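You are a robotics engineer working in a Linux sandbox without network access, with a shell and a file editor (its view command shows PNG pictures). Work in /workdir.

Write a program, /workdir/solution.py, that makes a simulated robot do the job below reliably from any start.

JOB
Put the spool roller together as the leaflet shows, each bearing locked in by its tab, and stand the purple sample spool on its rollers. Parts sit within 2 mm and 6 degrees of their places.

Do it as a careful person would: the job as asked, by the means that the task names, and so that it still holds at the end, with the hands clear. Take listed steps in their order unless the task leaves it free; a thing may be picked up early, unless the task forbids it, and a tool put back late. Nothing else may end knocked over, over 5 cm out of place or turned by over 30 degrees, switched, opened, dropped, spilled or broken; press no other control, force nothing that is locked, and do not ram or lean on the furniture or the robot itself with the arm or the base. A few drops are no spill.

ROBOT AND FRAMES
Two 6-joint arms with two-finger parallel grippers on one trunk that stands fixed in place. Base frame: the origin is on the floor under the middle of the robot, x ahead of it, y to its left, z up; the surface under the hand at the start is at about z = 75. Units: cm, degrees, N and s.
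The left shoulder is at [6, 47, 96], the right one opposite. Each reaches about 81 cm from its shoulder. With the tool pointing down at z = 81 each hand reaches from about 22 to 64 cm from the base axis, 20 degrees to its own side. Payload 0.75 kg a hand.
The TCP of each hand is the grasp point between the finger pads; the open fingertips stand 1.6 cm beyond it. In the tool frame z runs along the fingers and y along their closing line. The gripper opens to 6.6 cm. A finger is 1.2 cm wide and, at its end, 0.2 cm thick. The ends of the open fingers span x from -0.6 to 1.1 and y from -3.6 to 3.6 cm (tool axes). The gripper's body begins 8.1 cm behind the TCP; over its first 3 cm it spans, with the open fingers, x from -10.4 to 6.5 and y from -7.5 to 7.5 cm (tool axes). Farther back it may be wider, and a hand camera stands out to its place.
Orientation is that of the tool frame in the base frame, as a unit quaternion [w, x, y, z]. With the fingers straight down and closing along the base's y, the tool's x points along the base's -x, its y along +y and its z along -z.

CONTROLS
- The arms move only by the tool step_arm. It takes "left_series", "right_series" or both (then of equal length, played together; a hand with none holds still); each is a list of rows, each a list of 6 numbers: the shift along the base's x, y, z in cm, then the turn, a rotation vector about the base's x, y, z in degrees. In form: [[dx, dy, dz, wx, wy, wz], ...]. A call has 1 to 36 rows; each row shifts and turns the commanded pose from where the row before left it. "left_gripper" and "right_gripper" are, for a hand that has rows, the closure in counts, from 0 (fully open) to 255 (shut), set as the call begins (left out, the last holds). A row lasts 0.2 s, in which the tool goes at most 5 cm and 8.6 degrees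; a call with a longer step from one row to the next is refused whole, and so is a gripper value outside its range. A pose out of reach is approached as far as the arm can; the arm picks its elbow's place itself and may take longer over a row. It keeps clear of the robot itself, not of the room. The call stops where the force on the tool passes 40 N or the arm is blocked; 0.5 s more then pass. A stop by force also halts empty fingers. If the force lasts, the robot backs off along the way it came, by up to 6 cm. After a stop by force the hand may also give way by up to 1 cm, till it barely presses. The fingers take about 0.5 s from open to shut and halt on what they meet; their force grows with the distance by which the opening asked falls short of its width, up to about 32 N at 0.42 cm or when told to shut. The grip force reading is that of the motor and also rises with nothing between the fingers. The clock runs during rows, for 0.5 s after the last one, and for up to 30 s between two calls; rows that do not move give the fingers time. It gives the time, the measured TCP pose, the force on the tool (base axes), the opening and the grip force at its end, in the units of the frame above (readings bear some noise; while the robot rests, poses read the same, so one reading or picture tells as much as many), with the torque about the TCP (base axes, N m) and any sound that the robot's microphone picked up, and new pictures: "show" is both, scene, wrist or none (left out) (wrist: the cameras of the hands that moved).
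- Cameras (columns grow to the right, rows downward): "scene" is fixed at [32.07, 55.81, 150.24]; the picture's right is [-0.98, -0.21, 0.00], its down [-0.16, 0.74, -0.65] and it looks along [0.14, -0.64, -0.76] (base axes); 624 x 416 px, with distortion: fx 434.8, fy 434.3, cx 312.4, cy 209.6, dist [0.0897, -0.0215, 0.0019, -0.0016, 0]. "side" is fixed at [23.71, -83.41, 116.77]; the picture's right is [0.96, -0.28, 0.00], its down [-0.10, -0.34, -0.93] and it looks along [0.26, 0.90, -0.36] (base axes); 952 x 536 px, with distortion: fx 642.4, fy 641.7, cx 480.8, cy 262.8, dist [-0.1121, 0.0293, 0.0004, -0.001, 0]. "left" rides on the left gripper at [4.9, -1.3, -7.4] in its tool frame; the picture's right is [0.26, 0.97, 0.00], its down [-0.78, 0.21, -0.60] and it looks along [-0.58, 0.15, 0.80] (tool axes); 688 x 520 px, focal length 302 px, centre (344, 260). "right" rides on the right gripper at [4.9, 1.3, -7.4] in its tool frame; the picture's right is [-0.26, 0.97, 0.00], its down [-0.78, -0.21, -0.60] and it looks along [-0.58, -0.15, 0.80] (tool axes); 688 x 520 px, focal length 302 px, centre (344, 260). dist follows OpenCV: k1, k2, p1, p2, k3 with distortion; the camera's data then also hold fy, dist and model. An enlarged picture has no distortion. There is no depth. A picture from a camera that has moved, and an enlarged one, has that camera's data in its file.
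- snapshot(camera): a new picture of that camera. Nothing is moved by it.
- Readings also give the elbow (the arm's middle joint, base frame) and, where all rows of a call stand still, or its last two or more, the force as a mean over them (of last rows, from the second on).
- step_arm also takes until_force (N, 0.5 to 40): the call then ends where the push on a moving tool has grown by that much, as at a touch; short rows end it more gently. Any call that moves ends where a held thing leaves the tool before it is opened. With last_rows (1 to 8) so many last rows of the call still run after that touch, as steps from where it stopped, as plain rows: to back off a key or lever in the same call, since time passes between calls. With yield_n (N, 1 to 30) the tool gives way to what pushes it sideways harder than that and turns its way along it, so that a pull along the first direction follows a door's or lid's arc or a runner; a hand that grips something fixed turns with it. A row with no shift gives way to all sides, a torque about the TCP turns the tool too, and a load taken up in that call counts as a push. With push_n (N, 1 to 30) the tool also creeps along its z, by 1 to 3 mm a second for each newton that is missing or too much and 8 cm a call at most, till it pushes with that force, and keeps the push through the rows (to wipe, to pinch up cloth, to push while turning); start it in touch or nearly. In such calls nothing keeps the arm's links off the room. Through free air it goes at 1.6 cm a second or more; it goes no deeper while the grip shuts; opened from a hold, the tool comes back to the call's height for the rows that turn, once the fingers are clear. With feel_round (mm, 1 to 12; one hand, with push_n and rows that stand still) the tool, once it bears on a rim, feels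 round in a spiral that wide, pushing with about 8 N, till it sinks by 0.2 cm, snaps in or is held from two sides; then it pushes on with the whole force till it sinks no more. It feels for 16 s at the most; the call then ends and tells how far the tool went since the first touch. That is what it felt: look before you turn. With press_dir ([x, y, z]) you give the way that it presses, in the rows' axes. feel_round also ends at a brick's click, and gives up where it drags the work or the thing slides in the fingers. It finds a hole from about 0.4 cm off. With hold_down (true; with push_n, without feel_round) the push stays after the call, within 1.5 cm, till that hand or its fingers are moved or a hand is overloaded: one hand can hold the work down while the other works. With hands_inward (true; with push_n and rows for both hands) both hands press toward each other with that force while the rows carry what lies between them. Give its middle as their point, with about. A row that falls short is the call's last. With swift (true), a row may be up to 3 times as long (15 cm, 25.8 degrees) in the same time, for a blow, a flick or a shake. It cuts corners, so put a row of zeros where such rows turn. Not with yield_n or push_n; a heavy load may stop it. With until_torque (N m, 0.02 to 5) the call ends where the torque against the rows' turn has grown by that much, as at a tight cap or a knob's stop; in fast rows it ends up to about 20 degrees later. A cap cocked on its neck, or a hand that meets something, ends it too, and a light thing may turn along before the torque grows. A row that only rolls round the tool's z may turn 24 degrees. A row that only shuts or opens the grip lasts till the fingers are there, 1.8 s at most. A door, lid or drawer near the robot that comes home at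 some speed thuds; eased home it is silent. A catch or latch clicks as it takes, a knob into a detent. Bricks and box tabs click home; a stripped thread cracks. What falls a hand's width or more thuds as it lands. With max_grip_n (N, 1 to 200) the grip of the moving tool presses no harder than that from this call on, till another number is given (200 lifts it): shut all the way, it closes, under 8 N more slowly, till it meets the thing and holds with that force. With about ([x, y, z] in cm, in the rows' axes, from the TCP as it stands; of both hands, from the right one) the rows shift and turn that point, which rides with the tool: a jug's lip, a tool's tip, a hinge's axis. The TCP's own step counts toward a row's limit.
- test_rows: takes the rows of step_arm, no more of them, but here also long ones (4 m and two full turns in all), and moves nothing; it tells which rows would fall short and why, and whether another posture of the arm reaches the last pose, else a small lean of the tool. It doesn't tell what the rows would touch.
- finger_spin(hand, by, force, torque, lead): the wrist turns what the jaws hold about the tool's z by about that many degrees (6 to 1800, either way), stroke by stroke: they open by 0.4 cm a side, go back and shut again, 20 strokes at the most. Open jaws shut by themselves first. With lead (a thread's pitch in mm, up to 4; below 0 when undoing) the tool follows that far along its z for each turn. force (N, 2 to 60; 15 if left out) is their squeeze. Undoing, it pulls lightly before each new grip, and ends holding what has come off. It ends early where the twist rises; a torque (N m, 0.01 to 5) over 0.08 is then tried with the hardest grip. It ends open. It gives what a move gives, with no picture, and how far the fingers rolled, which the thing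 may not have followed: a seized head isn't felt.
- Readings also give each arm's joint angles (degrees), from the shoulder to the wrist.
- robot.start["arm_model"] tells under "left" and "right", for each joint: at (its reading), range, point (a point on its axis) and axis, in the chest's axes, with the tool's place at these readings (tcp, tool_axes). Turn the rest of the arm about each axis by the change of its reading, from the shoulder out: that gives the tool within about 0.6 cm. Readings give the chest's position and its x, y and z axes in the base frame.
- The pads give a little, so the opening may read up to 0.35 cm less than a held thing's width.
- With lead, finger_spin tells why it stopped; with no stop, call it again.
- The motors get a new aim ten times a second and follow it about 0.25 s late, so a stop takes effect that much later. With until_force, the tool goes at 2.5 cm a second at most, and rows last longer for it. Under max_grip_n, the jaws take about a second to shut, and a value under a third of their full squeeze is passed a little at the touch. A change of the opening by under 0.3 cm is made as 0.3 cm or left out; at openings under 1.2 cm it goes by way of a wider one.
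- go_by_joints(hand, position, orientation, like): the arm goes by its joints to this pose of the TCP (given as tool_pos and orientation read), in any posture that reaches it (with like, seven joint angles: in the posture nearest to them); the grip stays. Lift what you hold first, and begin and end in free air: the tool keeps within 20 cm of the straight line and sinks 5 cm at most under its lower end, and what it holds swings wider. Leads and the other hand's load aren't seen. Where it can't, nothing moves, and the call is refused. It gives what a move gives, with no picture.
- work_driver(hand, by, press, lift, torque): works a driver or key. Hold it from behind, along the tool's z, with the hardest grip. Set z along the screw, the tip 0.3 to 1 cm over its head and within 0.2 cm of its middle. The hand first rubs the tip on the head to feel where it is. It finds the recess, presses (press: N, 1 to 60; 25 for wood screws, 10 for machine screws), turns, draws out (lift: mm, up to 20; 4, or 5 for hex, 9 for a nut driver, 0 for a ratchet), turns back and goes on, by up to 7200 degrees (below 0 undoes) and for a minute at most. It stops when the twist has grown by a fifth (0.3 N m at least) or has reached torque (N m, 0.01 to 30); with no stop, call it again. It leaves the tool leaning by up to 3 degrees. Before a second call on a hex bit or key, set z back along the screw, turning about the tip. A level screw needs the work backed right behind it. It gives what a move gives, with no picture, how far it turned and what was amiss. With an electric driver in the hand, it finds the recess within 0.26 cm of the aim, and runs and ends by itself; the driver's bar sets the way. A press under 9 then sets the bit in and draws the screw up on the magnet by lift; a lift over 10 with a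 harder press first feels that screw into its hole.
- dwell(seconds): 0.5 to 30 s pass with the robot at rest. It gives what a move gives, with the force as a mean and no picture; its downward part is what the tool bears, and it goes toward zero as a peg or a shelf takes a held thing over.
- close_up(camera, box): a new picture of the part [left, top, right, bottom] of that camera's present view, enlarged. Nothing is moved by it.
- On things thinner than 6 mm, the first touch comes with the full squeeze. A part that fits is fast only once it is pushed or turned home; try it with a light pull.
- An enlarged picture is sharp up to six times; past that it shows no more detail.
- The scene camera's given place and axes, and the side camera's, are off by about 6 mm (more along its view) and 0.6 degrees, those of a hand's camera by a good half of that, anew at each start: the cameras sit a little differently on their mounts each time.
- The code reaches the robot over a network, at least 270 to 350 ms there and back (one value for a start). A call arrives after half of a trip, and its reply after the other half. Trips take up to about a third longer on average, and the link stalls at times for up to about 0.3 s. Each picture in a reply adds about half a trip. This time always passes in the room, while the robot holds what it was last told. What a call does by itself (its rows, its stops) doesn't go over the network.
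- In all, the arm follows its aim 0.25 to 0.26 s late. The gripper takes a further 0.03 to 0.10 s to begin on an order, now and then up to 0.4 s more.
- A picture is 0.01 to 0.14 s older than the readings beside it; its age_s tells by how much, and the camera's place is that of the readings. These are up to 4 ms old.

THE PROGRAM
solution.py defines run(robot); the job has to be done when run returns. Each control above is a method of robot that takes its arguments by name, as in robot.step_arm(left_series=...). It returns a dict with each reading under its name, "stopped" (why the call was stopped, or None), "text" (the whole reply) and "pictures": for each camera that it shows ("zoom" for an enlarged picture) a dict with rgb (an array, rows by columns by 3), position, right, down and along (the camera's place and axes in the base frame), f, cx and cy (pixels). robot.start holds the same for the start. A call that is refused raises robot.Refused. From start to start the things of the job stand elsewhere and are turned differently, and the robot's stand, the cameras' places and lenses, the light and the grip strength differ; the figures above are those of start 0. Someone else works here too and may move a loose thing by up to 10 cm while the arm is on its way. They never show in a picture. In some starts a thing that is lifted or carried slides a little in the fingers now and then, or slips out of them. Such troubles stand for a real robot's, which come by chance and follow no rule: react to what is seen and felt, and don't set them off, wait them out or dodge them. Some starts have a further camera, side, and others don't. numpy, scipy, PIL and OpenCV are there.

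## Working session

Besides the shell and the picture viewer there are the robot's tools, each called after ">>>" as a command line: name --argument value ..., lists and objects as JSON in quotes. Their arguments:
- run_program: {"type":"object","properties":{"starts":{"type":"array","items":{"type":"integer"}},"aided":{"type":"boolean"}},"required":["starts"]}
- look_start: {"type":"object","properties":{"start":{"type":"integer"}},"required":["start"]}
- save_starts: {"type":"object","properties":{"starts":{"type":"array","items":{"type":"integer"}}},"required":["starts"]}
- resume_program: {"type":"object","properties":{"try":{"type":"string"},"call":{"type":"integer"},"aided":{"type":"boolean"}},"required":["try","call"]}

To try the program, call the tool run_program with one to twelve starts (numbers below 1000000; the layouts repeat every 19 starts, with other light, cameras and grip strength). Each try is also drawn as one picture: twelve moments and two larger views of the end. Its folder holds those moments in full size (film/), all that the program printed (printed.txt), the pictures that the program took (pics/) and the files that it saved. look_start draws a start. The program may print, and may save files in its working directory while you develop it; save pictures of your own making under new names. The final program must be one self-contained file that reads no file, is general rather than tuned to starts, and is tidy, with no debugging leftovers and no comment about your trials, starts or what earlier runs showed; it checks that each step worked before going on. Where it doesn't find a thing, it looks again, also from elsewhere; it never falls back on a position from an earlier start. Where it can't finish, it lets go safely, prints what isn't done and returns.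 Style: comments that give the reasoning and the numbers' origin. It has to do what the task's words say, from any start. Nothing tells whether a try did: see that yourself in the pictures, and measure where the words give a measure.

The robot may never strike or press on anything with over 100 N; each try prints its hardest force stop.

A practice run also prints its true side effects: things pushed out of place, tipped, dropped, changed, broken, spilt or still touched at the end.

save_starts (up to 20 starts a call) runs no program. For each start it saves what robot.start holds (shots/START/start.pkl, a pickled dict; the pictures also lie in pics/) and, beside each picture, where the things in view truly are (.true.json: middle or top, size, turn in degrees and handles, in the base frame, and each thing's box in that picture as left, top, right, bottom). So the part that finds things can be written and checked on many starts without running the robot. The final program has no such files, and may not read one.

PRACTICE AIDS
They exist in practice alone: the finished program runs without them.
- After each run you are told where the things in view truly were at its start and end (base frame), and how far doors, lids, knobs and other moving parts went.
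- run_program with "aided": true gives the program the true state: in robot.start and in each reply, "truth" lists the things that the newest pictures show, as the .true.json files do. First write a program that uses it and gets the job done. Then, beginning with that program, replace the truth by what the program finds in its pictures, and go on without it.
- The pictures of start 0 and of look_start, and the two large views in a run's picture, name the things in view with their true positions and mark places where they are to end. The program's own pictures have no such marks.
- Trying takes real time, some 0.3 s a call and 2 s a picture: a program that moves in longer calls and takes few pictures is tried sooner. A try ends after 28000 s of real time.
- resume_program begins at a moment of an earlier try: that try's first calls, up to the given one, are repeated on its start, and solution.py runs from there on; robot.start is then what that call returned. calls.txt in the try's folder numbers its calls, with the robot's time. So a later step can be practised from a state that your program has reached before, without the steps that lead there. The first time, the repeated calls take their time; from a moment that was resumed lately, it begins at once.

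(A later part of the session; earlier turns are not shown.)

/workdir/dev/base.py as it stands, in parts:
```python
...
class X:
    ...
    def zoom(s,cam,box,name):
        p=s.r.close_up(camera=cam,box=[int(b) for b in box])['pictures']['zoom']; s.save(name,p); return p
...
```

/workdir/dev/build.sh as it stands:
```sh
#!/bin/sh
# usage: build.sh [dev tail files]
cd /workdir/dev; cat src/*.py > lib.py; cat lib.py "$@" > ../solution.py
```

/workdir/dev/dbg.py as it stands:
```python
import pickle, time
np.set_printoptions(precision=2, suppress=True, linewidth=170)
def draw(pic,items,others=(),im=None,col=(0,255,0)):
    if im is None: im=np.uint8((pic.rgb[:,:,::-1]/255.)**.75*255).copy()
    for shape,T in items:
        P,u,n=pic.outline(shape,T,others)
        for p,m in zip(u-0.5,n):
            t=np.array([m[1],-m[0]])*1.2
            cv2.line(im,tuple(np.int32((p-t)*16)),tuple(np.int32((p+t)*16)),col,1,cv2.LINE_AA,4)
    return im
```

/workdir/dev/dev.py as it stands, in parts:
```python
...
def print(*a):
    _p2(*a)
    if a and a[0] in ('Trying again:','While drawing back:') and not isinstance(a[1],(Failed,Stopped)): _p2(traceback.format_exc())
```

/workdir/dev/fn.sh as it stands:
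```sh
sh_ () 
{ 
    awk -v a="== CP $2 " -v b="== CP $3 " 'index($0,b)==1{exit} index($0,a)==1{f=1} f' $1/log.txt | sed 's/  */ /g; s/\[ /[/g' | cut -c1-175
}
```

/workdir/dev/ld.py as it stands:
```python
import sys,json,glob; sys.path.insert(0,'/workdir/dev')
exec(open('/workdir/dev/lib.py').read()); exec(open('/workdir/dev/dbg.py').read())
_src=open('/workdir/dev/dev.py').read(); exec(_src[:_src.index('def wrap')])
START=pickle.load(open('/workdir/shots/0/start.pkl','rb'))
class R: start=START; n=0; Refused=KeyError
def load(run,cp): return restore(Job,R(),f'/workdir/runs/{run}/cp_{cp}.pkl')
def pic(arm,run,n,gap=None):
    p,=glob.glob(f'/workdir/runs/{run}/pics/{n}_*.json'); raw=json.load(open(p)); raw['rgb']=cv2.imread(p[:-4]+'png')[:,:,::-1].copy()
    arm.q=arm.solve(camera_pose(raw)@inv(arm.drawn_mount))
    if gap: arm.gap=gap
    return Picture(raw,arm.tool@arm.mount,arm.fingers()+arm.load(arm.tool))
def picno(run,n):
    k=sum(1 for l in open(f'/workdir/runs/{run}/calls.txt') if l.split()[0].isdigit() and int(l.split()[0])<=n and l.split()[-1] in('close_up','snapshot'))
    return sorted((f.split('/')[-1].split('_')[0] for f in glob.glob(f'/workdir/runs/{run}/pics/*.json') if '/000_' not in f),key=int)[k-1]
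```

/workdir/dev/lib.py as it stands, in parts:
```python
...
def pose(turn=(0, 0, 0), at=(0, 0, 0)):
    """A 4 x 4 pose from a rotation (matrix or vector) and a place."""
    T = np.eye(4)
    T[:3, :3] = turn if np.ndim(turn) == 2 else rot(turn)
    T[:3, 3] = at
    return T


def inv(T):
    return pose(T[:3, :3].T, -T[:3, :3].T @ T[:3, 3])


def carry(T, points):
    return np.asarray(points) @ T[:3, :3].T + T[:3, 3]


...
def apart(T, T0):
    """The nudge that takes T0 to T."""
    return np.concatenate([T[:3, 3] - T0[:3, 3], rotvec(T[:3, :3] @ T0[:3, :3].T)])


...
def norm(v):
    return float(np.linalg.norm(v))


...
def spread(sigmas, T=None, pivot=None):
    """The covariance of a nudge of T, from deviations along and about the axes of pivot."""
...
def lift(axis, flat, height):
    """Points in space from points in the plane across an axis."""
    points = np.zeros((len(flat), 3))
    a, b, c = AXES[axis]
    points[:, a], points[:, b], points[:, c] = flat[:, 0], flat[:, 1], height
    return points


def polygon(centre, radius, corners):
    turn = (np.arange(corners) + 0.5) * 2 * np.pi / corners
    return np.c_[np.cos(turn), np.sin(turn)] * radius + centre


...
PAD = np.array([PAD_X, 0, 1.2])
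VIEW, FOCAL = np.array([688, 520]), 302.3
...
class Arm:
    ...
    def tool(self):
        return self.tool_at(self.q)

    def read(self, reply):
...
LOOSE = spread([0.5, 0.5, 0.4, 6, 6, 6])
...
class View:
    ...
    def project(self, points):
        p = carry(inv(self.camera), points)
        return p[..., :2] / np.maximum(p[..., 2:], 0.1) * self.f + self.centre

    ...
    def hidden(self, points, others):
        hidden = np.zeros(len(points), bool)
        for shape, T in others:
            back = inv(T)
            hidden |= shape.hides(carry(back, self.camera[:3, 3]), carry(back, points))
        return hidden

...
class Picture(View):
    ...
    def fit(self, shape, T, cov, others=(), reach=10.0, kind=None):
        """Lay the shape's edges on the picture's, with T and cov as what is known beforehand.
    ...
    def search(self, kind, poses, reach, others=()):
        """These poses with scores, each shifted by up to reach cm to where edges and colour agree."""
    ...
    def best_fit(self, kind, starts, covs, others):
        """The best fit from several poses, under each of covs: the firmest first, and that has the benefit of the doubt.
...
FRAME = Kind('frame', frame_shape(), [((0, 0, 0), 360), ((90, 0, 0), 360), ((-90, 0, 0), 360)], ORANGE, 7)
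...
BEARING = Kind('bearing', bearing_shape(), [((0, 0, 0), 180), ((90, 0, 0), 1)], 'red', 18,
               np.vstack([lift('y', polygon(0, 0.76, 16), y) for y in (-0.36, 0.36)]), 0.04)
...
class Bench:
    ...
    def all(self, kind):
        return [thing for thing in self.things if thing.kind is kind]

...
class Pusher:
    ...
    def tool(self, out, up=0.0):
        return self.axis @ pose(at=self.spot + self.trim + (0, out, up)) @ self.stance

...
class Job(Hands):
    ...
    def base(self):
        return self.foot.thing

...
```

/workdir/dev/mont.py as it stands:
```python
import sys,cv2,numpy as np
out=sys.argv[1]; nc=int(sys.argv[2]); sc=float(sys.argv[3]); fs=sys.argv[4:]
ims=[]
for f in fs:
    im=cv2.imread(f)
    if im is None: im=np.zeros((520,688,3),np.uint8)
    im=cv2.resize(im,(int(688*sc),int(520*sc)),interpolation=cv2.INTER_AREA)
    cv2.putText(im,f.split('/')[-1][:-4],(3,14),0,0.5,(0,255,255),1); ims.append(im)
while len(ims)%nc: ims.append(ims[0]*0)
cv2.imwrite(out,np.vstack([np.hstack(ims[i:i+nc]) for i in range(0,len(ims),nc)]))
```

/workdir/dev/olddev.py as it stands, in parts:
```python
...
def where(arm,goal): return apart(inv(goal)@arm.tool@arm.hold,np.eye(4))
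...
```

View /tmp/m.png

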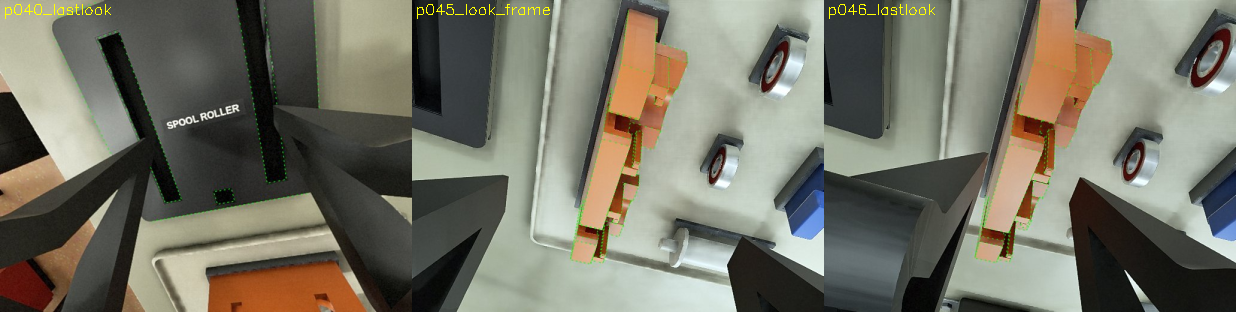

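```bash
cd /workdir/runs; . ../dev/fn.sh; grep -n "== CP\|Trying" 028_start104/log.txt | sed -n 6,40p | cut -c1-70; sh_ 028_start104 281 325 | cut -c1-150 | head -34
```

```text
151:== CP 249 build_in roller t 516 cpu 58 pics 77
168:== CP 281 build_in bearing t 583 cpu 62 pics 84
192:Trying again: the bearing does not sit right
194:== CP 324 build_in bearing t 673 cpu 78 pics 102
207:== CP 352 build_in bearing t 734 cpu 83 pics 109
219:== CP 382 push_home bearing t 802 cpu 89 pics 116
249:== CP 427 build_in bearing t 880 cpu 95 pics 124
250:Trying again: the left arm is held back
252:== CP 432 build_in bearing t 899 cpu 97 pics 124
266:== CP 471 build_in bearing t 974 cpu 102 pics 131
280:Trying again: the bearing does not show between the fingers
282:== CP 514 build_in bearing t 1084 cpu 121 pics 142
290:== CP 531 push_home bearing t 1110 cpu 124 pics 146
319:== CP 585 build_in tab t 1231 cpu 133 pics 158
344:== CP 623 build_in tab t 1311 cpu 137 pics 165
369:Trying again: the tab does not go in
371:== CP 660 build_in tab t 1385 cpu 139 pics 170
392:== CP 689 build_in tab t 1435 cpu 141 pics 174
417:Trying again: the tab is not between its rails
419:== CP 728 build_in tab t 1517 cpu 144 pics 179
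439:== CP 756 build_in tab t 1567 cpu 146 pics 183
463:== CP 796 build_in guide t 1640 cpu 149 pics 190
468:Trying again: the left arm is held back
470:== CP 815 build_in guide t 1682 cpu 150 pics 193
481:== CP 832 build_in spool t 1709 cpu 153 pics 197
495:== CP 860 None t 1769 cpu 156 pics 204
496:== CP 860 None t 1769 cpu 156 pics 204
== CP 281 build_in bearing t 583 cpu 62 pics 84
 look bearing True [31.99 -20.62 76.49] [-0.08 -0. -0.01 0.02 -0. 0.04] sp 0.00 sh 0.82 vw 0.85 col 0.90 p050_look_bearing
 take 285 right bearing cost 4.0 w 2.20 gap 3.10 lean 25 [31.99 -20.62 76.49]
 last look 0.88 p051_lastlook
 took gap 2.07 miss [0. 0.02 -0.04 -0.14 0. 0. ]
 hold 296 True [0.1 -0.04 0.08 0.23 0.76 0.47] raw [0.08 -0.05 0.13 0.23 0.77 0.48] lean 24 sp 0.63 sh 0.82 vw 0.91 col 0.96 p052_hold
 assembly 297 right True [-0.09 0. 0.01 0.26 0.04 0.1 ] z 75.00 whole 0.89 sp 0.11 sh 0.94 vw 0.49 col 0.80 p053_asm
 cradle 297
 glide 300 [0.04 0.15 0.27 0.29 -0.08 0.28] F [-1.6 -3. 1.4]
 lean 302 [-0.04 0.02 0.01 -0.11 0.12 -0.02] F [2.3 1.3 3.1]
 assembly 308 right True [-0.02 0.07 0.02 0.19 -0.02 0.13] z 75.01 whole 0.83 sp 0.01 sh 0.95 vw 0.79 col 0.97 p054_asm
 sits 309 right bearing False [0.03 -0.65 0.17 25.01 -0.35 -1.58] out 1.45 sp 0.61 sh 0.40 vw 0.86 col 0.87 p055_sits
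 assembly 311 right True [-0.01 -0.03 -0. -0.04 -0.04 -0.02] z 75.01 whole 0.82 sp 0.07 sh 0.95 vw 0.85 col 0.93 p056_asm
 sits 312 right bearing False [-0.22 -0.84 -0.01 40.11 -1.82 -30.03] out 1.45 sp 0.64 sh 0.43 vw 0.80 col 0.80 p057_sits
 assembly 314 right True [0.02 0.03 -0. -0.21 -0.06 -0.09] z 75.01 whole 0.84 sp 0.13 sh 0.94 vw 0.90 col 0.82 p058_asm
 sits 315 right bearing False [0.02 -1.35 0.04 10. -0.35 -3.91] out 1.45 sp 0.88 sh 0.49 vw 0.54 col 0.93 p059_sits
 assembly 317 right True [0.02 -0.03 0.01 0.35 -0.14 -0.18] z 75.02 whole 0.82 sp 0.04 sh 0.92 vw 0.90 col 0.87 p060_asm
 sits 318 right bearing False [0.03 -0.98 -0.09 39.98 0.94 2.63] out 1.45 sp 0.67 sh 0.35 vw 0.70 col 0.89 p061_sits
 look bearing False [32.71 -5.68 78.78] [0. 0. 0. 0. 0. 0.] sp 0.81 sh 0.39 vw 0.93 col 0.99 p062_look_bearing
 FIND AGAIN bearing [32.71 -5.68 78.78]
 recognise right bearing no [36.4 2.95 77.4 ] sp 0.39 sh 0.31 vw 0.62 col 0.97 p063_rec_bearing_n
 recognise right bearing no [35.1 -4.57 77.43] sp 0.49 sh 0.50 vw 0.46 col 0.89 p064_rec_bearing_n
 recognise right bearing YES [33.02 -9.14 75.13] sp 0.00 sh 0.79 vw 1.00 col 1.00 p065_rec_bearing_y
 scan right [32.71 -5.68 76. ] t 673 cpu 78 []
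Trying again: the bearing does not sit right
 recover 324 [(6.56, array([-2.06, 3.22, -19.52, 44.58, 5.63, 142.11]))]
== CP 324 build_in bearing t 673 cpu 78 pics 102
 look bearing True [33.11 18.1 76.48] [-0. -0.07 -0. -0.13 0.01 -1.91] sp 0.00 sh 0.84 vw 0.85 col 1.00 p066_look_bearing
 take 328 left bearing cost 4.1 w 2.20 gap 3.10 lean 24 [33.11 18.1 76.48]
 last look 1.00 p067_lastlook
 took gap 2.05 miss [0. -0.02 0.07 -0.13 0. 0. ]
 hold 339 True [-0.09 0.02 -0. -0.28 -0.22 -0.43] raw [-0.14 0.03 0.07 -0.34 -0.2 -0.42] lean 25 sp 0.62 sh 0.80 vw 0.89 col 1.00 p068_hold
 assembly 340 left True [0.07 -0.13 0. -0.23 0.28 -0.02] z 75.02 whole 0.88 sp 0.00 sh 0.90 vw 0.67 col 0.96 p069_asm
 cradle 340
```

```bash
cd /workdir/runs; python3 ../dev/mont.py /tmp/m.png 3 0.6 028_start104/p052_hold.jpg 028_start104/p053_asm.jpg 028_start104/p054_asm.jpg; awk '$1>=296 && $1<=309' 028_start104/calls.txt | tr '\n' ';'; echo; . ../dev/fn.sh; sh_ 028_start104 471 531 | cut -c1-150; grep -n "== CP\|Trying" 028_start110/log.txt | sed -n 6,14p | cut -c1-70
```

```text
296 627.8 s close_up;297 628.4 s close_up;298 630.7 s step_arm;299 632.5 s step_arm;300 634.4 s step_arm;301 635.6 s step_arm;302 637.6 s step_arm;303 639.3 s step_arm;304 641.2 s step_arm;305 643.0 s step_arm;306 645.7 s step_arm;307 647.5 s step_arm;308 647.9 s close_up;309 649.1 s close_up;
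== CP 471 build_in bearing t 974 cpu 102 pics 131
 look bearing True [32.98 -9.26 75.33] [-0.07 -0.04 -0.01 0. -0.03 -0. ] sp 0.00 sh 0.99 vw 0.74 col 1.00 p092_look_bearing
 look bearing True [33.09 -9.23 75.34] [0.11 0.03 0.01 -0.05 0.07 -10.01] sp 0.00 sh 0.86 vw 1.00 col 1.00 p093_look_bearing
 take 479 right bearing cost 6.0 w 2.20 gap 3.10 lean 0 [33.09 -9.23 75.34]
 last look 1.00 p094_lastlook
 took gap 2.09 miss [0. 0.04 -0.04 0.37 0. 0. ]
 put_down 489 bearing [29.04 -17.63 75.75]
 hold 491 True [0.12 -0.05 0.05 0.87 -0.84 0.1 ] raw [0.1 -0.06 0.08 0.89 -0.85 0.12] lean 1 sp 0.00 sh 0.89 vw 0.93 col 1.00 p095_hold
 look bearing True [29.05 -17.8 75.74] [0.09 -0.18 0.06 -0.06 -0.09 -9.84] sp 0.00 sh 0.89 vw 0.80 col 1.00 p096_look_bearing
 look bearing True [29.02 -17.78 75.74] [-0.03 0.02 -0. -0.05 -0.01 -9.68] sp 0.00 sh 0.98 vw 0.85 col 1.00 p097_look_bearing
 take 503 right bearing cost 12.1 w 2.20 gap 3.10 lean 45 [29.02 -17.78 75.74]
 last look 1.00 p098_lastlook
 took gap 2.05 miss [0.04 -0.05 0.04 -0.27 -0. 0.29]
 hold 513 FAIL [0. 0. 0. 0. 0. 0.] raw [-0. -0.07 0.11 -0.41 -0.08 0.65] lean 45 (np.float64(0.66), np.float64(0.63)) sp 0.58 sh 0.58 vw 0.79 col 0.88
Trying again: the bearing does not show between the fingers
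 recover 513 [(2.05, array([-0.19, 13.86, -6.15, -0.08, 88.34, 25.35]))]
== CP 514 build_in bearing t 1084 cpu 121 pics 142
 hold 516 True [0.03 -0.06 0.03 -0.57 0.18 0.77] raw [0. -0.07 0.1 -0.56 0.17 0.8 ] lean 45 (np.float64(0.7), np.float64(0.69)) sp 0.59 sh 0.62 vw 0.7
 assembly 517 right True [0.03 0.09 0.01 -0.03 0.35 0.01] z 75.02 whole 0.83 sp 0.06 sh 0.94 vw 0.56 col 0.90 p101_asm
 cradle 517
 glide 520 [-0.07 0.16 0.45 0.12 -0.01 -0.02] F [-1.9 -1.9 0.4]
 lean 524 [-0.02 0.04 -0.03 0.04 -0.3 -0.09] F [-1.7 -2.3 1.2]
 assembly 530 right True [-0.01 -0.02 -0.01 -0.06 -0.02 0.15] z 75.01 whole 0.82 sp 0.02 sh 0.91 vw 0.89 col 0.91 p102_asm
 sits 531 right bearing True [-0.02 0.03 -0.03 -0.16 -0. 0.18] out 1.50 sp 0.80 sh 0.84 vw 0.91 col 1.00 p103_sits
115:== CP 209 build_in roller t 440 cpu 65 pics 79
132:== CP 242 build_in bearing t 509 cpu 69 pics 86
148:== CP 277 build_in bearing t 586 cpu 77 pics 95
160:== CP 306 push_home bearing t 644 cpu 83 pics 102
179:Trying again: the bearing does not sit right
181:== CP 330 build_in bearing t 695 cpu 101 pics 119
193:== CP 358 push_home bearing t 751 cpu 106 pics 126
219:== CP 401 build_in bearing t 823 cpu 113 pics 134
233:== CP 433 build_in bearing t 891 cpu 117 pics 141
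```

View /tmp/m.png

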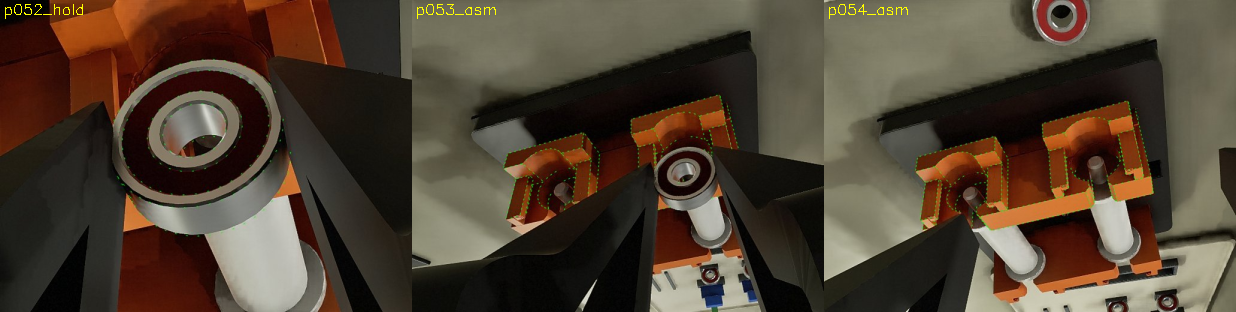

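```bash
cd /workdir/dev; cat > ../solution.py <<'E'
import cv2
def run(robot):
    print(robot.start['t'],robot.start['right_tool_pos'],robot.start['right_finger_gap'])
    def shot(n):
        r=robot.close_up(camera='right',box=[194,170,494,400]); cv2.imwrite(f'w{n}.jpg',r['pictures']['zoom']['rgb'][:,:,::-1])
    shot(0)
    for i in range(2):
        r=robot.step_arm(right_series=[[0,0,0,0,0,0]]*4,right_gripper=100); print(r['right_tool_pos'],r['right_finger_gap'],r['right_contact_force']); shot(1+i)
E
```

```text
(no output)
```

>>> resume_program --try "028_start104" --call 303

```text
start 104: the program ran to its end; ended at 644 s after 5 calls; force stops 0; side effects: none; picture: runs/033_start104/film.png
truly, at the start (base frame, cm): roller base middle [35.3, -0.3, 75.7], turned -85.0 degrees; side frame middle [32.7, 12.9, 77.9], turned 88.0 degrees; roller middle [39.1, 21.0, 76.7], turned -92.0 degrees; small bearing middle [27.8, 18.4, 76.5], turned -92.0 degrees; locking tab middle [27.5, 23.2, 77.2], turned -92.0 degrees; small bearing middle [32.8, 18.2, 76.5], turned -92.0 degrees; locking tab middle [33.0, 23.0, 77.2], turned -92.0 degrees; side frame middle [32.0, -15.2, 77.9], turned -91.0 degrees; roller middle [38.1, -23.6, 76.7], turned -91.0 degrees; small bearing middle [26.9, -20.4, 76.5], turned -91.0 degrees; locking tab middle [26.3, -25.2, 77.2], turned -91.0 degrees; small bearing middle [31.9, -20.5, 76.5], turned -91.0 degrees; locking tab middle [31.8, -25.3, 77.2], turned -91.0 degrees; filament guide middle [33.3, 33.2, 77.7], turned -92.0 degrees; sample spool middle [31.7, -36.3, 82.0], turned -91.0 degrees; spool tray middle [31.8, -27.5, 75.6], turned -91.0 degrees
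truly, at the end (base frame, cm): roller base middle [35.1, -0.3, 75.7], turned -85.0 degrees; side frame middle [34.8, 4.0, 77.9], turned 95.0 degrees; roller middle [38.1, 0.0, 78.8], turned -85.0 degrees; small bearing middle [27.8, 18.4, 76.5], turned -92.0 degrees; locking tab middle [27.5, 23.2, 77.2], turned -92.0 degrees; small bearing middle [32.8, 18.2, 76.5], turned -92.0 degrees; locking tab middle [33.0, 23.0, 77.2], turned -92.0 degrees; side frame middle [35.5, -4.6, 77.9], turned -85.0 degrees; roller middle [32.2, -0.5, 78.8], turned 95.0 degrees; small bearing middle [26.8, -20.4, 76.5], turned -91.0 degrees; locking tab middle [26.3, -25.2, 77.2], turned -91.0 degrees; small bearing middle [33.5, -8.7, 75.3], turned 169.0 degrees; locking tab middle [31.8, -25.3, 77.2], turned -91.0 degrees; filament guide middle [33.3, 33.2, 77.7], turned -92.0 degrees; sample spool middle [31.5, -36.3, 82.0], turned -91.0 degrees; spool tray middle [31.7, -27.5, 75.6], turned -91.0 degrees
truly, parts that move: insert press knob slides from 0 (shut) to 75 (open) mm: -0 at the start, -0 to -0 on the way, -0 at the end
639.3 [32.49, -6.65, 79.98] 2.07
[32.39, -6.66, 79.98] 4.07 [-0.2, -0.6, -0.7]
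[32.41, -6.63, 80.0] 4.07 [-0.9, -1.3, 0.1]
```

```bash
cd /workdir/runs; d=$(ls -d 033*); cat $d/printed.txt | head; python3 ../dev/mont.py /tmp/m.png 3 0.6 $d/w?.jpg
```

```text
639.3 [32.49, -6.65, 79.98] 2.07
[32.39, -6.66, 79.98] 4.07 [-0.2, -0.6, -0.7]
[32.41, -6.63, 80.0] 4.07 [-0.9, -1.3, 0.1]
```

View /tmp/m.png

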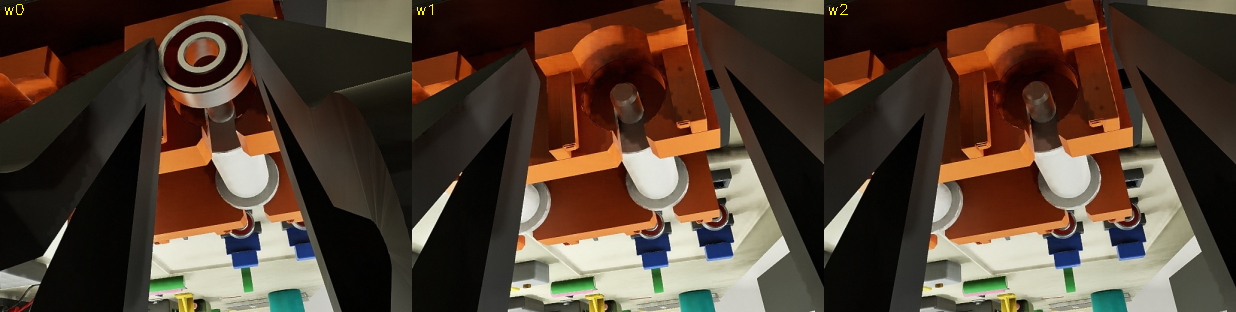

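```bash
cd /workdir/dev; ls ../runs/033_start104/pics | tail -8; cat > t14.py <<'E'
exec(open('ld.py').read())
b=load('028_start104',324); a=b.right
n=sorted(f.split('/')[-1].split('_')[0] for f in glob.glob('../runs/033_start104/pics/*zoom.json'))
print(n)
P=pic(a,'033_start104',n[-3],2.07)
place=[p for g in b.groups for p in g if p.kind is BEARING]
place=min(place,key=lambda p:norm((b.base.T@p.T)[:3,3]-a.tool[:3,3]))
fr=place.anchors[0].thing
Tf,_,sh=P.fit(FRAME.shape,fr.T,spread([.2,.2,.2,2,2,2]),P.fingers+[(BEARING.shape,b.base.T@place.T)],8,FRAME)
print('frame',apart(inv(fr.T)@Tf,np.eye(4)),sh)
T0=Tf@inv(place.anchors[0].T)@place.T
T,_,sh=P.best_fit(BEARING,[T0@pose((x,0,0),(0,y,z)) for x in (-15,0,15,30) for y in (0,.3) for z in (0,.3)],[LOOSE],P.fingers)
print('bearing',apart(inv(T0)@T,np.eye(4)),sh)
print('tool',inv(T0)@a.tool, carry(inv(T0)@a.tool,PAD))
im=draw(P,[(FRAME.shape,Tf)],P.fingers+[(BEARING.shape,T)]); im=draw(P,[(BEARING.shape,T0)],P.fingers,im,(255,255,0)); im=draw(P,[(BEARING.shape,T)],P.fingers,im,(255,0,255))
cv2.imwrite('/tmp/m.png',cv2.resize(im[:330,130:560],None,fx=2,fy=2))
E
python3 t14.py
```

```text
350_zoom.json
350_zoom.png
352_zoom.json
352_zoom.png
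354_zoom.json
354_zoom.png
['350', '352', '354']
frame [ 0.03 -0.25  0.2  -9.36  0.05  0.16] 0.6101694915254238
bearing [ 0.01  0.02 -0.04 10.54  0.12 -0.93] 0.8961038961038961
tool [[-0.01  1.    0.01  0.07]
 [ 0.96  0.01 -0.28  0.55]
 [-0.28  0.01 -0.96  1.51]
 [ 0.    0.    0.    1.  ]] [0.08 0.56 0.26]
```

View /tmp/m.png

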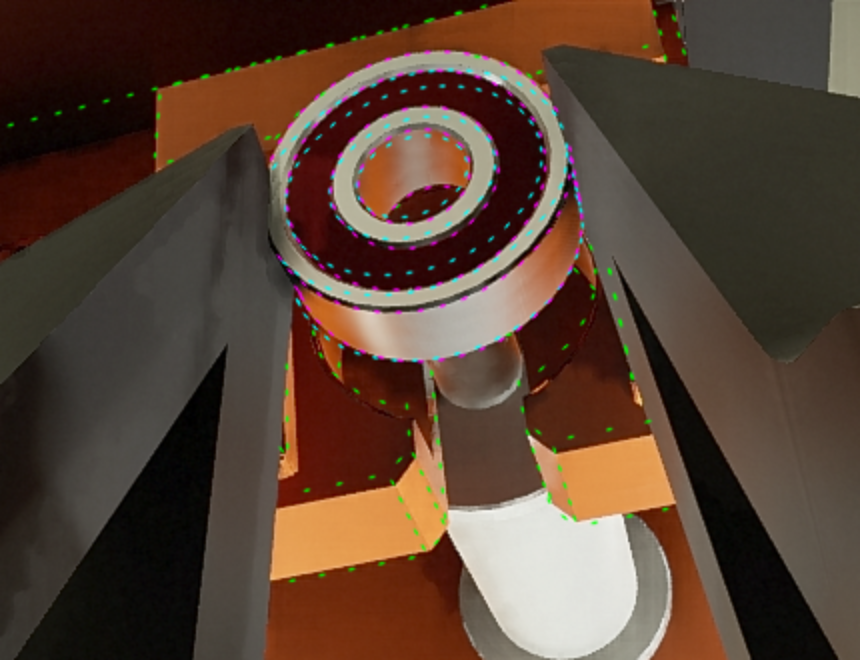

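```bash
cd /workdir/dev; cat > t14.py <<'E'
exec(open('ld.py').read())
b=load('028_start104',324); a=b.right
P2=pic(a,'033_start104','352',4.07)
place=[p for g in b.groups for p in g if p.kind is BEARING]
place=min(place,key=lambda p:norm((b.base.T@p.T)[:3,3]-a.tool[:3,3]))
fr=place.anchors[0].thing
Tf,_,sh=P2.fit(FRAME.shape,fr.T,spread([.2,.2,.2,2,2,2]),P2.fingers,8,FRAME)
print('frame',apart(inv(fr.T)@Tf,np.eye(4)),sh)
T0=Tf@inv(place.anchors[0].T)@place.T
print('tool2',apart(inv(T0)@a.tool,np.eye(4)),carry(inv(T0)@a.tool,PAD))
P=pic(a,'033_start104','350',2.07)
T,_,sh=P.best_fit(BEARING,[T0@pose((x,0,0),(0,y,z)) for x in (-15,0,15,30) for y in (0,.3) for z in (0,.3)],[LOOSE],P.fingers)
print('bearing',apart(inv(T0)@T,np.eye(4)),sh)
print('tool',apart(inv(T0)@a.tool,np.eye(4)), carry(inv(T0)@a.tool,PAD))
print('hold then',apart(inv(T0)@a.tool@a.hold,np.eye(4)))
im=draw(P,[(FRAME.shape,Tf)],P.fingers+[(BEARING.shape,T)]); im=draw(P,[(BEARING.shape,T)],P.fingers,im,(255,0,255))
im2=draw(P2,[(FRAME.shape,Tf)],P2.fingers)
cv2.imwrite('/tmp/m.png',cv2.resize(np.hstack([im[:330,130:560],im2[:330,130:560]]),None,fx=1.5,fy=1.5))
E
python3 t14.py
```

```text
frame [ 0.05  0.01  0.01  0.04 -0.09  0.12] 0.9022082018927445
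tool2 [  0.17   1.09   1.32 112.39 113.73 -24.8 ] [0.18 0.89 0.09]
bearing [-0.    0.3  -0.14  1.06 -0.12 -0.94] 0.8954248366013072
tool [  0.06   1.07   1.3  112.54 113.69 -25.15] [0.06 0.87 0.06]
hold then [ 0.02  0.4  -0.06  0.54 -0.15  0.09]
```

View /tmp/m.png

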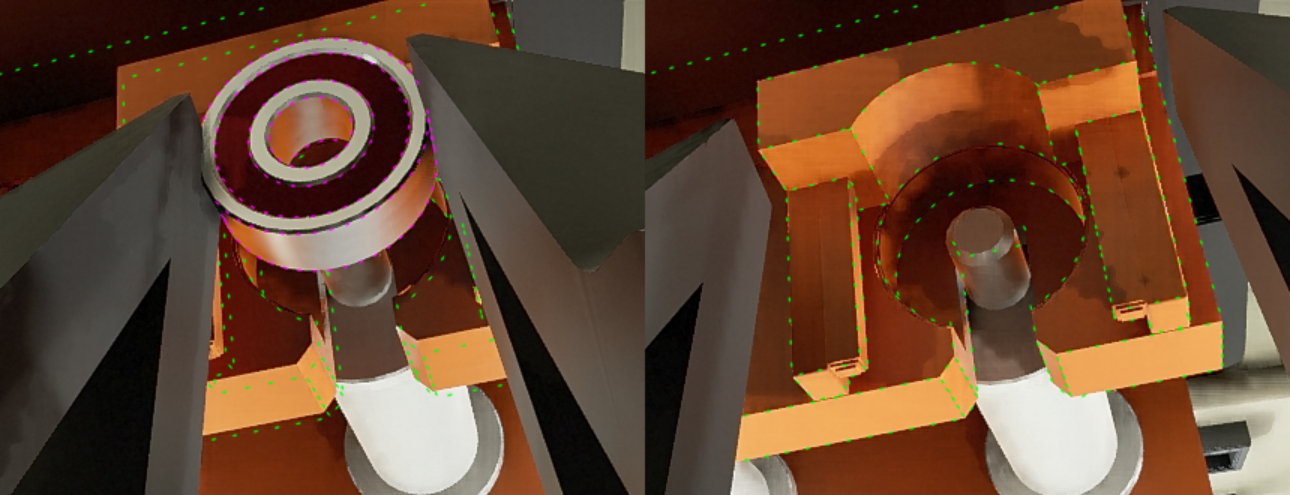

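```bash
cd /workdir/runs; . ../dev/fn.sh; sh_ 028_start110 242 330 | cut -c1-140 | grep -v "recognise\|last look\|took"; python3 - <<'E'
import glob,re
import numpy as np
D=[]
for f in sorted(glob.glob('028_*/log.txt')):
    L=open(f).read().split('\n')
    for i,l in enumerate(L):
        if l.startswith('  cradle'):
            y=None
            for k in L[i+1:]:
                if k.startswith('     lean'): y=float(k.split('[')[1].split()[1])
                if k.startswith('  sits'):
                    m=re.search(r'bearing (\w+) \[(.*?)\]',k); v=[float(x) for x in m.group(2).split()]
                    D.append((y,v[1],v[3],m.group(1)=='True')); break
D=np.array(D); ok=D[:,3]>0
print(len(D),(~ok).sum()); print(np.round(np.sort(D[ok,1]-D[ok,0]),2)); print(np.round(np.sort(D[ok,1]),2))
E
```

```text
== CP 242 build_in bearing t 509 cpu 69 pics 86
 look bearing True [31.85 -29.12 76.49] [-0.09 -0.09 0. -0.05 -0. 0.35] sp 0.00 sh 0.82 vw 0.87 col 1.00 p051_look_bearing
 take 246 right bearing cost 3.6 w 2.20 gap 3.10 lean 25 [31.85 -29.12 76.49]
 hold 256 True [0.05 -0.03 0.02 0.2 0.41 0.59] raw [0.04 -0.04 0.04 0.19 0.41 0.6 ] lean 25 sp 0.65 sh 0.83 vw 0.91 col 1.00 p053_hold
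 assembly 257 right True [-0.2 0.01 -0. 0.43 0.59 0.18] z 74.98 whole 0.84 sp 0.00 sh 0.93 vw 0.55 col 0.97 p054_asm
 cradle 257
 glide 260 [-0.09 0.16 0.43 0.14 -0.08 -0.48] F [-2.3 -2.9 1.6]
 lean 262 [-0.01 0.11 -0.1 0.02 0.13 -0.27] F [-0.3 0.8 1.6]
 glide 263 [-0.09 0.01 0.58 -0.2 0.11 -0.37] F [0.2 0.3 -3.2]
 lean 267 [0.06 0.08 -0.04 0.23 -0.26 -0.19] F [0.5 1. 2.9]
 assembly 273 right True [-0. 0.05 0.02 0.21 -0.02 -0.23] z 75.00 whole 0.81 sp 0.10 sh 0.94 vw 0.80 col 0.98 p055_asm
 sits 274 right bearing False [0.01 -0.92 0.04 25. -0.25 -1.15] out 1.45 sp 0.65 sh 0.57 vw 0.77 col 0.90 p056_sits
 assembly 276 right True [0.03 0.01 0. -0.02 -0. -0.06] z 75.01 whole 0.81 sp 0.04 sh 0.93 vw 0.86 col 0.96 p057_asm
 sits 277 right bearing True [-0.01 -0.96 0. -12.42 0.14 -3.78] out 0.49 sp 0.74 sh 0.70 vw 0.76 col 0.89 p058_sits
== CP 277 build_in bearing t 586 cpu 77 pics 95
 look bearing True [36.29 9.22 76.49] [-0.05 -0.12 0. -0.06 0.01 0.17] sp 0.02 sh 0.79 vw 0.87 col 1.00 p059_look_bearing
 take 281 left bearing cost 4.5 w 2.20 gap 3.10 lean 25 [36.29 9.22 76.49]
 hold 294 True [-0.07 0.02 -0.02 -0.16 0.32 -0.17] raw [-0.1 0.02 0.03 -0.19 0.33 -0.16] lean 25 sp 0.57 sh 0.81 vw 0.89 col 1.00 p061_hold
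 assembly 295 left True [0.1 -0.06 -0. -0.17 -0.11 -0.09] z 75.00 whole 0.90 sp 0.00 sh 0.93 vw 0.70 col 1.00 p062_asm
 cradle 295
 glide 298 [0.04 0.03 0.43 -0.25 0.06 0.09] F [-2.6 4.6 1.1]
 lean 299 [0.1 -0.03 0.02 -0.26 0.11 0.23] F [-1.3 2.9 1.4]
 assembly 305 left True [0.01 -0.05 0. -0. 0.01 -0.01] z 75.01 whole 0.89 sp 0.14 sh 0.94 vw 0.80 col 1.00 p063_asm
 sits 306 left bearing True [-0.02 0.01 -0. -0.41 -0. -0.3 ] out 1.46 sp 0.71 sh 0.85 vw 0.91 col 1.00 p064_sits
== CP 306 push_home bearing t 644 cpu 83 pics 102
 assembly 309 left True [0.02 -0.02 0. -0.07 0.04 -0.01] z 75.01 whole 0.84 sp 0.14 sh 0.91 vw 0.82 col 0.98 p065_asm
 sits 310 left bearing True [-0.02 -0.02 -0.02 -0.24 0. -0.39] out 1.44 sp 0.74 sh 0.88 vw 0.89 col 1.00 p066_sits
 assembly 311 right True [-0.11 0.14 -0.01 -0.12 -0.02 0.02] z 75.00 whole 0.83 sp 0.17 sh 0.92 vw 0.85 col 0.93 p067_asm
 sits 312 right bearing False [-0.14 -0.84 -0.06 22.48 0.28 -23.73] out 0.49 sp 0.67 sh 0.64 vw 0.82 col 0.88 p068_sits
 assembly 315 right True [-0.02 -0.04 0. 0.33 0.05 0.08] z 75.00 whole 0.85 sp 0.07 sh 0.95 vw 0.92 col 0.98 p069_asm
 sits 316 right bearing False [-0.01 -1.13 -0.08 24.99 0.27 1.25] out 0.49 sp 0.59 sh 0.62 vw 0.69 col 0.91 p070_sits
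 assembly 318 right True [-0.01 -0.01 -0. -0.15 -0.18 -0.14] z 75.00 whole 0.84 sp 0.08 sh 0.96 vw 0.89 col 0.89 p071_asm
 sits 319 right bearing False [0.12 -1.03 0.09 40. 0.74 2.03] out 0.49 sp 0.69 sh 0.56 vw 0.64 col 0.93 p072_sits
 assembly 321 right True [0.07 0.02 0. 0.18 -0.12 -0.22] z 75.00 whole 0.81 sp 0.12 sh 0.94 vw 0.93 col 0.94 p073_asm
 sits 322 right bearing False [0.03 -1.08 0.05 25.01 0.04 25.18] out 0.49 sp 0.75 sh 0.56 vw 0.61 col 0.97 p074_sits
 look bearing False [30.93 -12.62 78.78] [0. 0. 0. 0. 0. 0.] sp 0.77 sh 0.74 vw 0.13 col 1.00 p075_look_bearing
 FIND AGAIN bearing [30.93 -12.62 78.78]
 scan right [30.93 -12.62 76. ] t 695 cpu 101 []
Trying again: the bearing does not sit right
 recover 330 [(6.56, array([11.94, -12.31, -33.38, -20.73, 18.43, -94.14]))]
50 2
[-0.19 -0.14 -0.14 -0.09 -0.09 -0.06 -0.05 -0.04 -0.04 -0.02 -0.01 -0.01
 -0.    0.01  0.01  0.02  0.02  0.02  0.02  0.03  0.03  0.04  0.04  0.04
  0.05  0.06  0.07  0.07  0.07  0.07  0.08  0.08  0.08  0.09  0.1   0.1
  0.1   0.11  0.12  0.13  0.13  0.14  0.15  0.15  0.18  0.19  0.25  0.36]
[-0.2  -0.17 -0.13 -0.09 -0.07 -0.07 -0.04 -0.03 -0.    0.01  0.01  0.02
  0.03  0.03  0.03  0.03  0.05  0.06  0.06  0.06  0.06  0.07  0.08  0.08
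  0.09  0.09  0.1   0.1   0.1   0.11  0.12  0.13  0.13  0.14  0.14  0.14
  0.15  0.15  0.16  0.16  0.16  0.17  0.17  0.17  0.2   0.23  0.24  0.32]
```

```bash
cd /workdir/dev; cat tsits.py; ls ../runs/028_start110/*sits* | head -3; python3 mont.py /tmp/m.png 4 0.45 ../runs/028_start110/p058_sits.jpg ../runs/028_start110/p064_sits.jpg ../runs/028_start104/p083_sits.jpg ../runs/028_start104/p085_sits.jpg
```

```text
import sys,re,glob,os
os.environ['OMP_NUM_THREADS']='1'
exec(open('/workdir/dev/ld.py').read())
from multiprocessing import Pool
def one(job):
    run,cp,n,an,old=job
    b=load(run,cp); arm=getattr(b,an)
    for a in b.arms: a.held=None
    b.other(arm).q=b.other(arm).joints_for(pose(DOWN,(27,36*b.other(arm).side,103)))
    P=pic(arm,run,picno(run,n),OPEN); mid=P.on_level(VIEW/2,78.8)
    place=min((p for g in b.groups for p in g if p.kind is BEARING),key=lambda p:norm((b.base.T@p.T)[:3,3]-mid))
    if not place.thing:
        t=b.loose(BEARING)[0]; place.thing=t; t.seat=place.T; b.set_base(b.base.T)
    arm.picture=lambda *a: pic(arm,run,picno(run,n-1),OPEN)
    ok=b.see_assembly(arm,place.anchors)
    arm.picture=lambda *a: pic(arm,run,picno(run,n),OPEN)
    L={}
    f=Picture.best_fit
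    def bf(s,*a):
        r=f(s,*a); L.update(r=r,p=s,o=a[3]); return r 
    Picture.best_fit=bf
    t0=time.process_time(); v=b.sits(arm,place); Picture.best_fit=f
    return f"{run} {n} {ok} old {old} new {v} {apart(inv(b.base.T@place.T)@L['r'][0],np.eye(4))} sh {L['r'][2]:.2f} out {place.out:.2f} cpu {time.process_time()-t0:.1f}"
jobs=[]
for d in sorted(sum((glob.glob('/workdir/runs/'+a+'*') for a in sys.argv[1:]),[])):
    for l in open(d+'/log.txt'):
        w=l.split()
        if l.startswith('== CP'): cp=int(w[2])
        if w and w[0]=='sits' and w[3]=='bearing': jobs.append((d.split('/')[-1],cp,int(w[1]),w[2],w[4]+' '+l[l.index('out'):][4:9]))
if os.environ.get('ONLY'): jobs=[j for j in jobs if not j[4].startswith('True')]
with Pool(2) as p:
    for r in p.imap(one,jobs): print(re.sub(' +',' ',r))
../runs/028_start110/p032_sits.jpg
../runs/028_start110/p038_sits.jpg
../runs/028_start110/p044_sits.jpg
```

View /tmp/m.png

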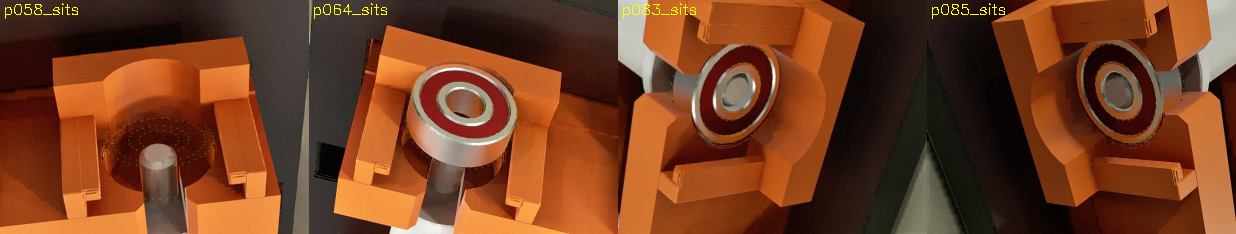

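```bash
cd /workdir/dev; ./build.sh; python3 - <<'E'
s=open('tsits.py').read()
s=s.replace('''    return f"{run}''','''    P=L['p']; T=L['r'][0]; side=np.sign(T[:3,1]@(P.camera[:3,3]-T[:3,3]))
    def ring(r):
        pts=carry(T,lift('y',polygon(0,r,32),0.37*side)); px=P.project(pts); okk=~P.hidden(pts,L['o'])&((px>0)&(px<VIEW-1)).all(1)
        x,y=np.clip(px,0,VIEW-1).astype(int).T; return np.where(okk,cv2.blur(P.rgb,(3,3))[y,x,1]+8.0,np.nan)
    a,m,c=ring(0.5),ring(0.76),ring(1.01)
    return f"{np.nanmedian(a/m):.2f} {np.nanmedian(c/m):.2f} {np.nanmedian(np.minimum(a,c)/m):.2f} {run}''')
open('tsits2.py','w').write(s)
E
timeout 570 python3 tsits2.py 028 > /tmp/s2.txt 2>/tmp/s2.err; wc -l /tmp/s2.txt; grep "new True" /tmp/s2.txt | sort -n -k3 | head -12; echo; grep -v "new True" /tmp/s2.txt | sort -n -k3 | cut -c1-130
```

```text
197 /tmp/s2.txt
5.81 4.93 4.82 028_start103 492 True old True 0.20 new True [-0.08 -1.2 0.03 1.63 0. -1.08] sh 0.75 out 0.20 cpu 0.9
6.24 5.09 5.00 028_start106 436 True old True 0.18 new True [ 0. -1.27 0.01 -0.53 0. -0.16] sh 0.95 out 0.18 cpu 0.7
5.32 5.52 5.12 028_start103 448 True old True 0.27 new True [ 0.02 -1.18 0. -0.59 0.06 -0.06] sh 0.90 out 0.27 cpu 0.9
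6.89 5.17 5.17 028_start108 530 True old True 0.16 new True [-0. -1.31 -0.04 -0.04 0. 0.32] sh 0.96 out 0.16 cpu 0.8
5.53 5.22 5.22 028_start100 517 True old True 0.17 new True [ 0.01 -1.29 -0.02 0.01 0. -0.48] sh 0.93 out 0.17 cpu 0.9
7.24 5.22 5.22 028_start109 449 True old True 0.24 new True [-0.02 -1.21 0. -0.52 -0. -0.01] sh 0.88 out 0.24 cpu 0.8
5.55 5.26 5.23 028_start100 468 True old True 0.28 new True [ 0. -1.18 -0.02 -0.38 -0. 0.08] sh 0.93 out 0.28 cpu 0.9
7.10 5.28 5.28 028_start109 339 True old True 0.17 new True [-0.02 -1.31 -0.03 -0.26 -0. 0.06] sh 0.88 out 0.17 cpu 0.9
5.54 5.35 5.31 028_start107 532 True old True 0.18 new True [ 0.01 -1.29 -0.04 -0.52 0. 0.09] sh 0.92 out 0.18 cpu 0.9
5.62 5.58 5.36 028_start108 484 True old True 0.18 new True [-0. -1.29 -0.02 -0.24 -0. -0.06] sh 0.91 out 0.18 cpu 0.7
5.51 5.77 5.37 028_start105 448 True old True 0.18 new True [ 0.01 -1.29 -0.02 -0.31 -0. 0.05] sh 0.94 out 0.18 cpu 0.8
6.57 5.45 5.40 028_start109 453 True old True 0.18 new True [-0.02 -1.29 -0.02 -0. -0. -0.13] sh 0.91 out 0.18 cpu 0.9

1.03 0.84 nan 028_start104 535 True old True 1.60 new None [ 0.59 -0.65 -0.08 32.63 1.22 -38.03] sh 0.96 out 0.17 cpu 1.1
0.75 1.29 0.67 028_start110 312 True old False 0.49 new False [ -0.14 -0.84 -0.06 22.58 0.26 -23.67] sh 0.62 out 0.49 cpu 1.5
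0.76 1.71 0.76 028_start110 319 True old False 0.49 new False [ 0.33 -0.83 0.5 33.63 0.65 -1.7 ] sh 0.60 out 0.49 cpu 1.4
0.78 1.70 0.77 028_start104 318 True old False 1.45 new False [ -0.66 -0.97 -0.04 40.22 -4.66 -37.93] sh 0.36 out 1.45 cpu 1.4
0.90 1.11 0.82 028_start104 309 True old False 1.45 new False [ 0.03 -0.64 0.17 25.01 -0.34 -1.56] sh 0.40 out 1.45 cpu 1.5
0.91 1.42 0.82 028_start104 312 True old False 1.45 new False [ -0.07 -0.55 0.3 45.41 -1.75 -23.7 ] sh 0.45 out 1.45 cpu 1.4
0.88 1.27 0.83 028_start110 277 True old True 0.49 new False [ 0.09 -0.72 0.03 -19.82 -1.59 -16.08] sh 0.70 out 1.45 cpu 1.5
0.92 1.56 0.85 028_start110 274 True old False 1.45 new False [ 0.01 -0.93 0.04 25. -0.44 -2.02] sh 0.57 out 1.45 cpu 1.4
1.00 1.57 0.85 028_start110 316 True old False 0.49 new False [-0.01 -1.12 -0.06 25. 0.33 1.53] sh 0.58 out 0.49 cpu 1.5
0.93 1.12 0.89 028_start110 322 True old False 0.49 new False [-0.01 -1.04 0.07 24.95 -0.78 21.44] sh 0.57 out 0.49 cpu 1.4
1.00 1.36 0.96 028_start104 315 True old False 1.45 new False [ 0.14 -1.27 0.08 39.99 -1.71 -4.69] sh 0.45 out 1.45 cpu 1.3
```

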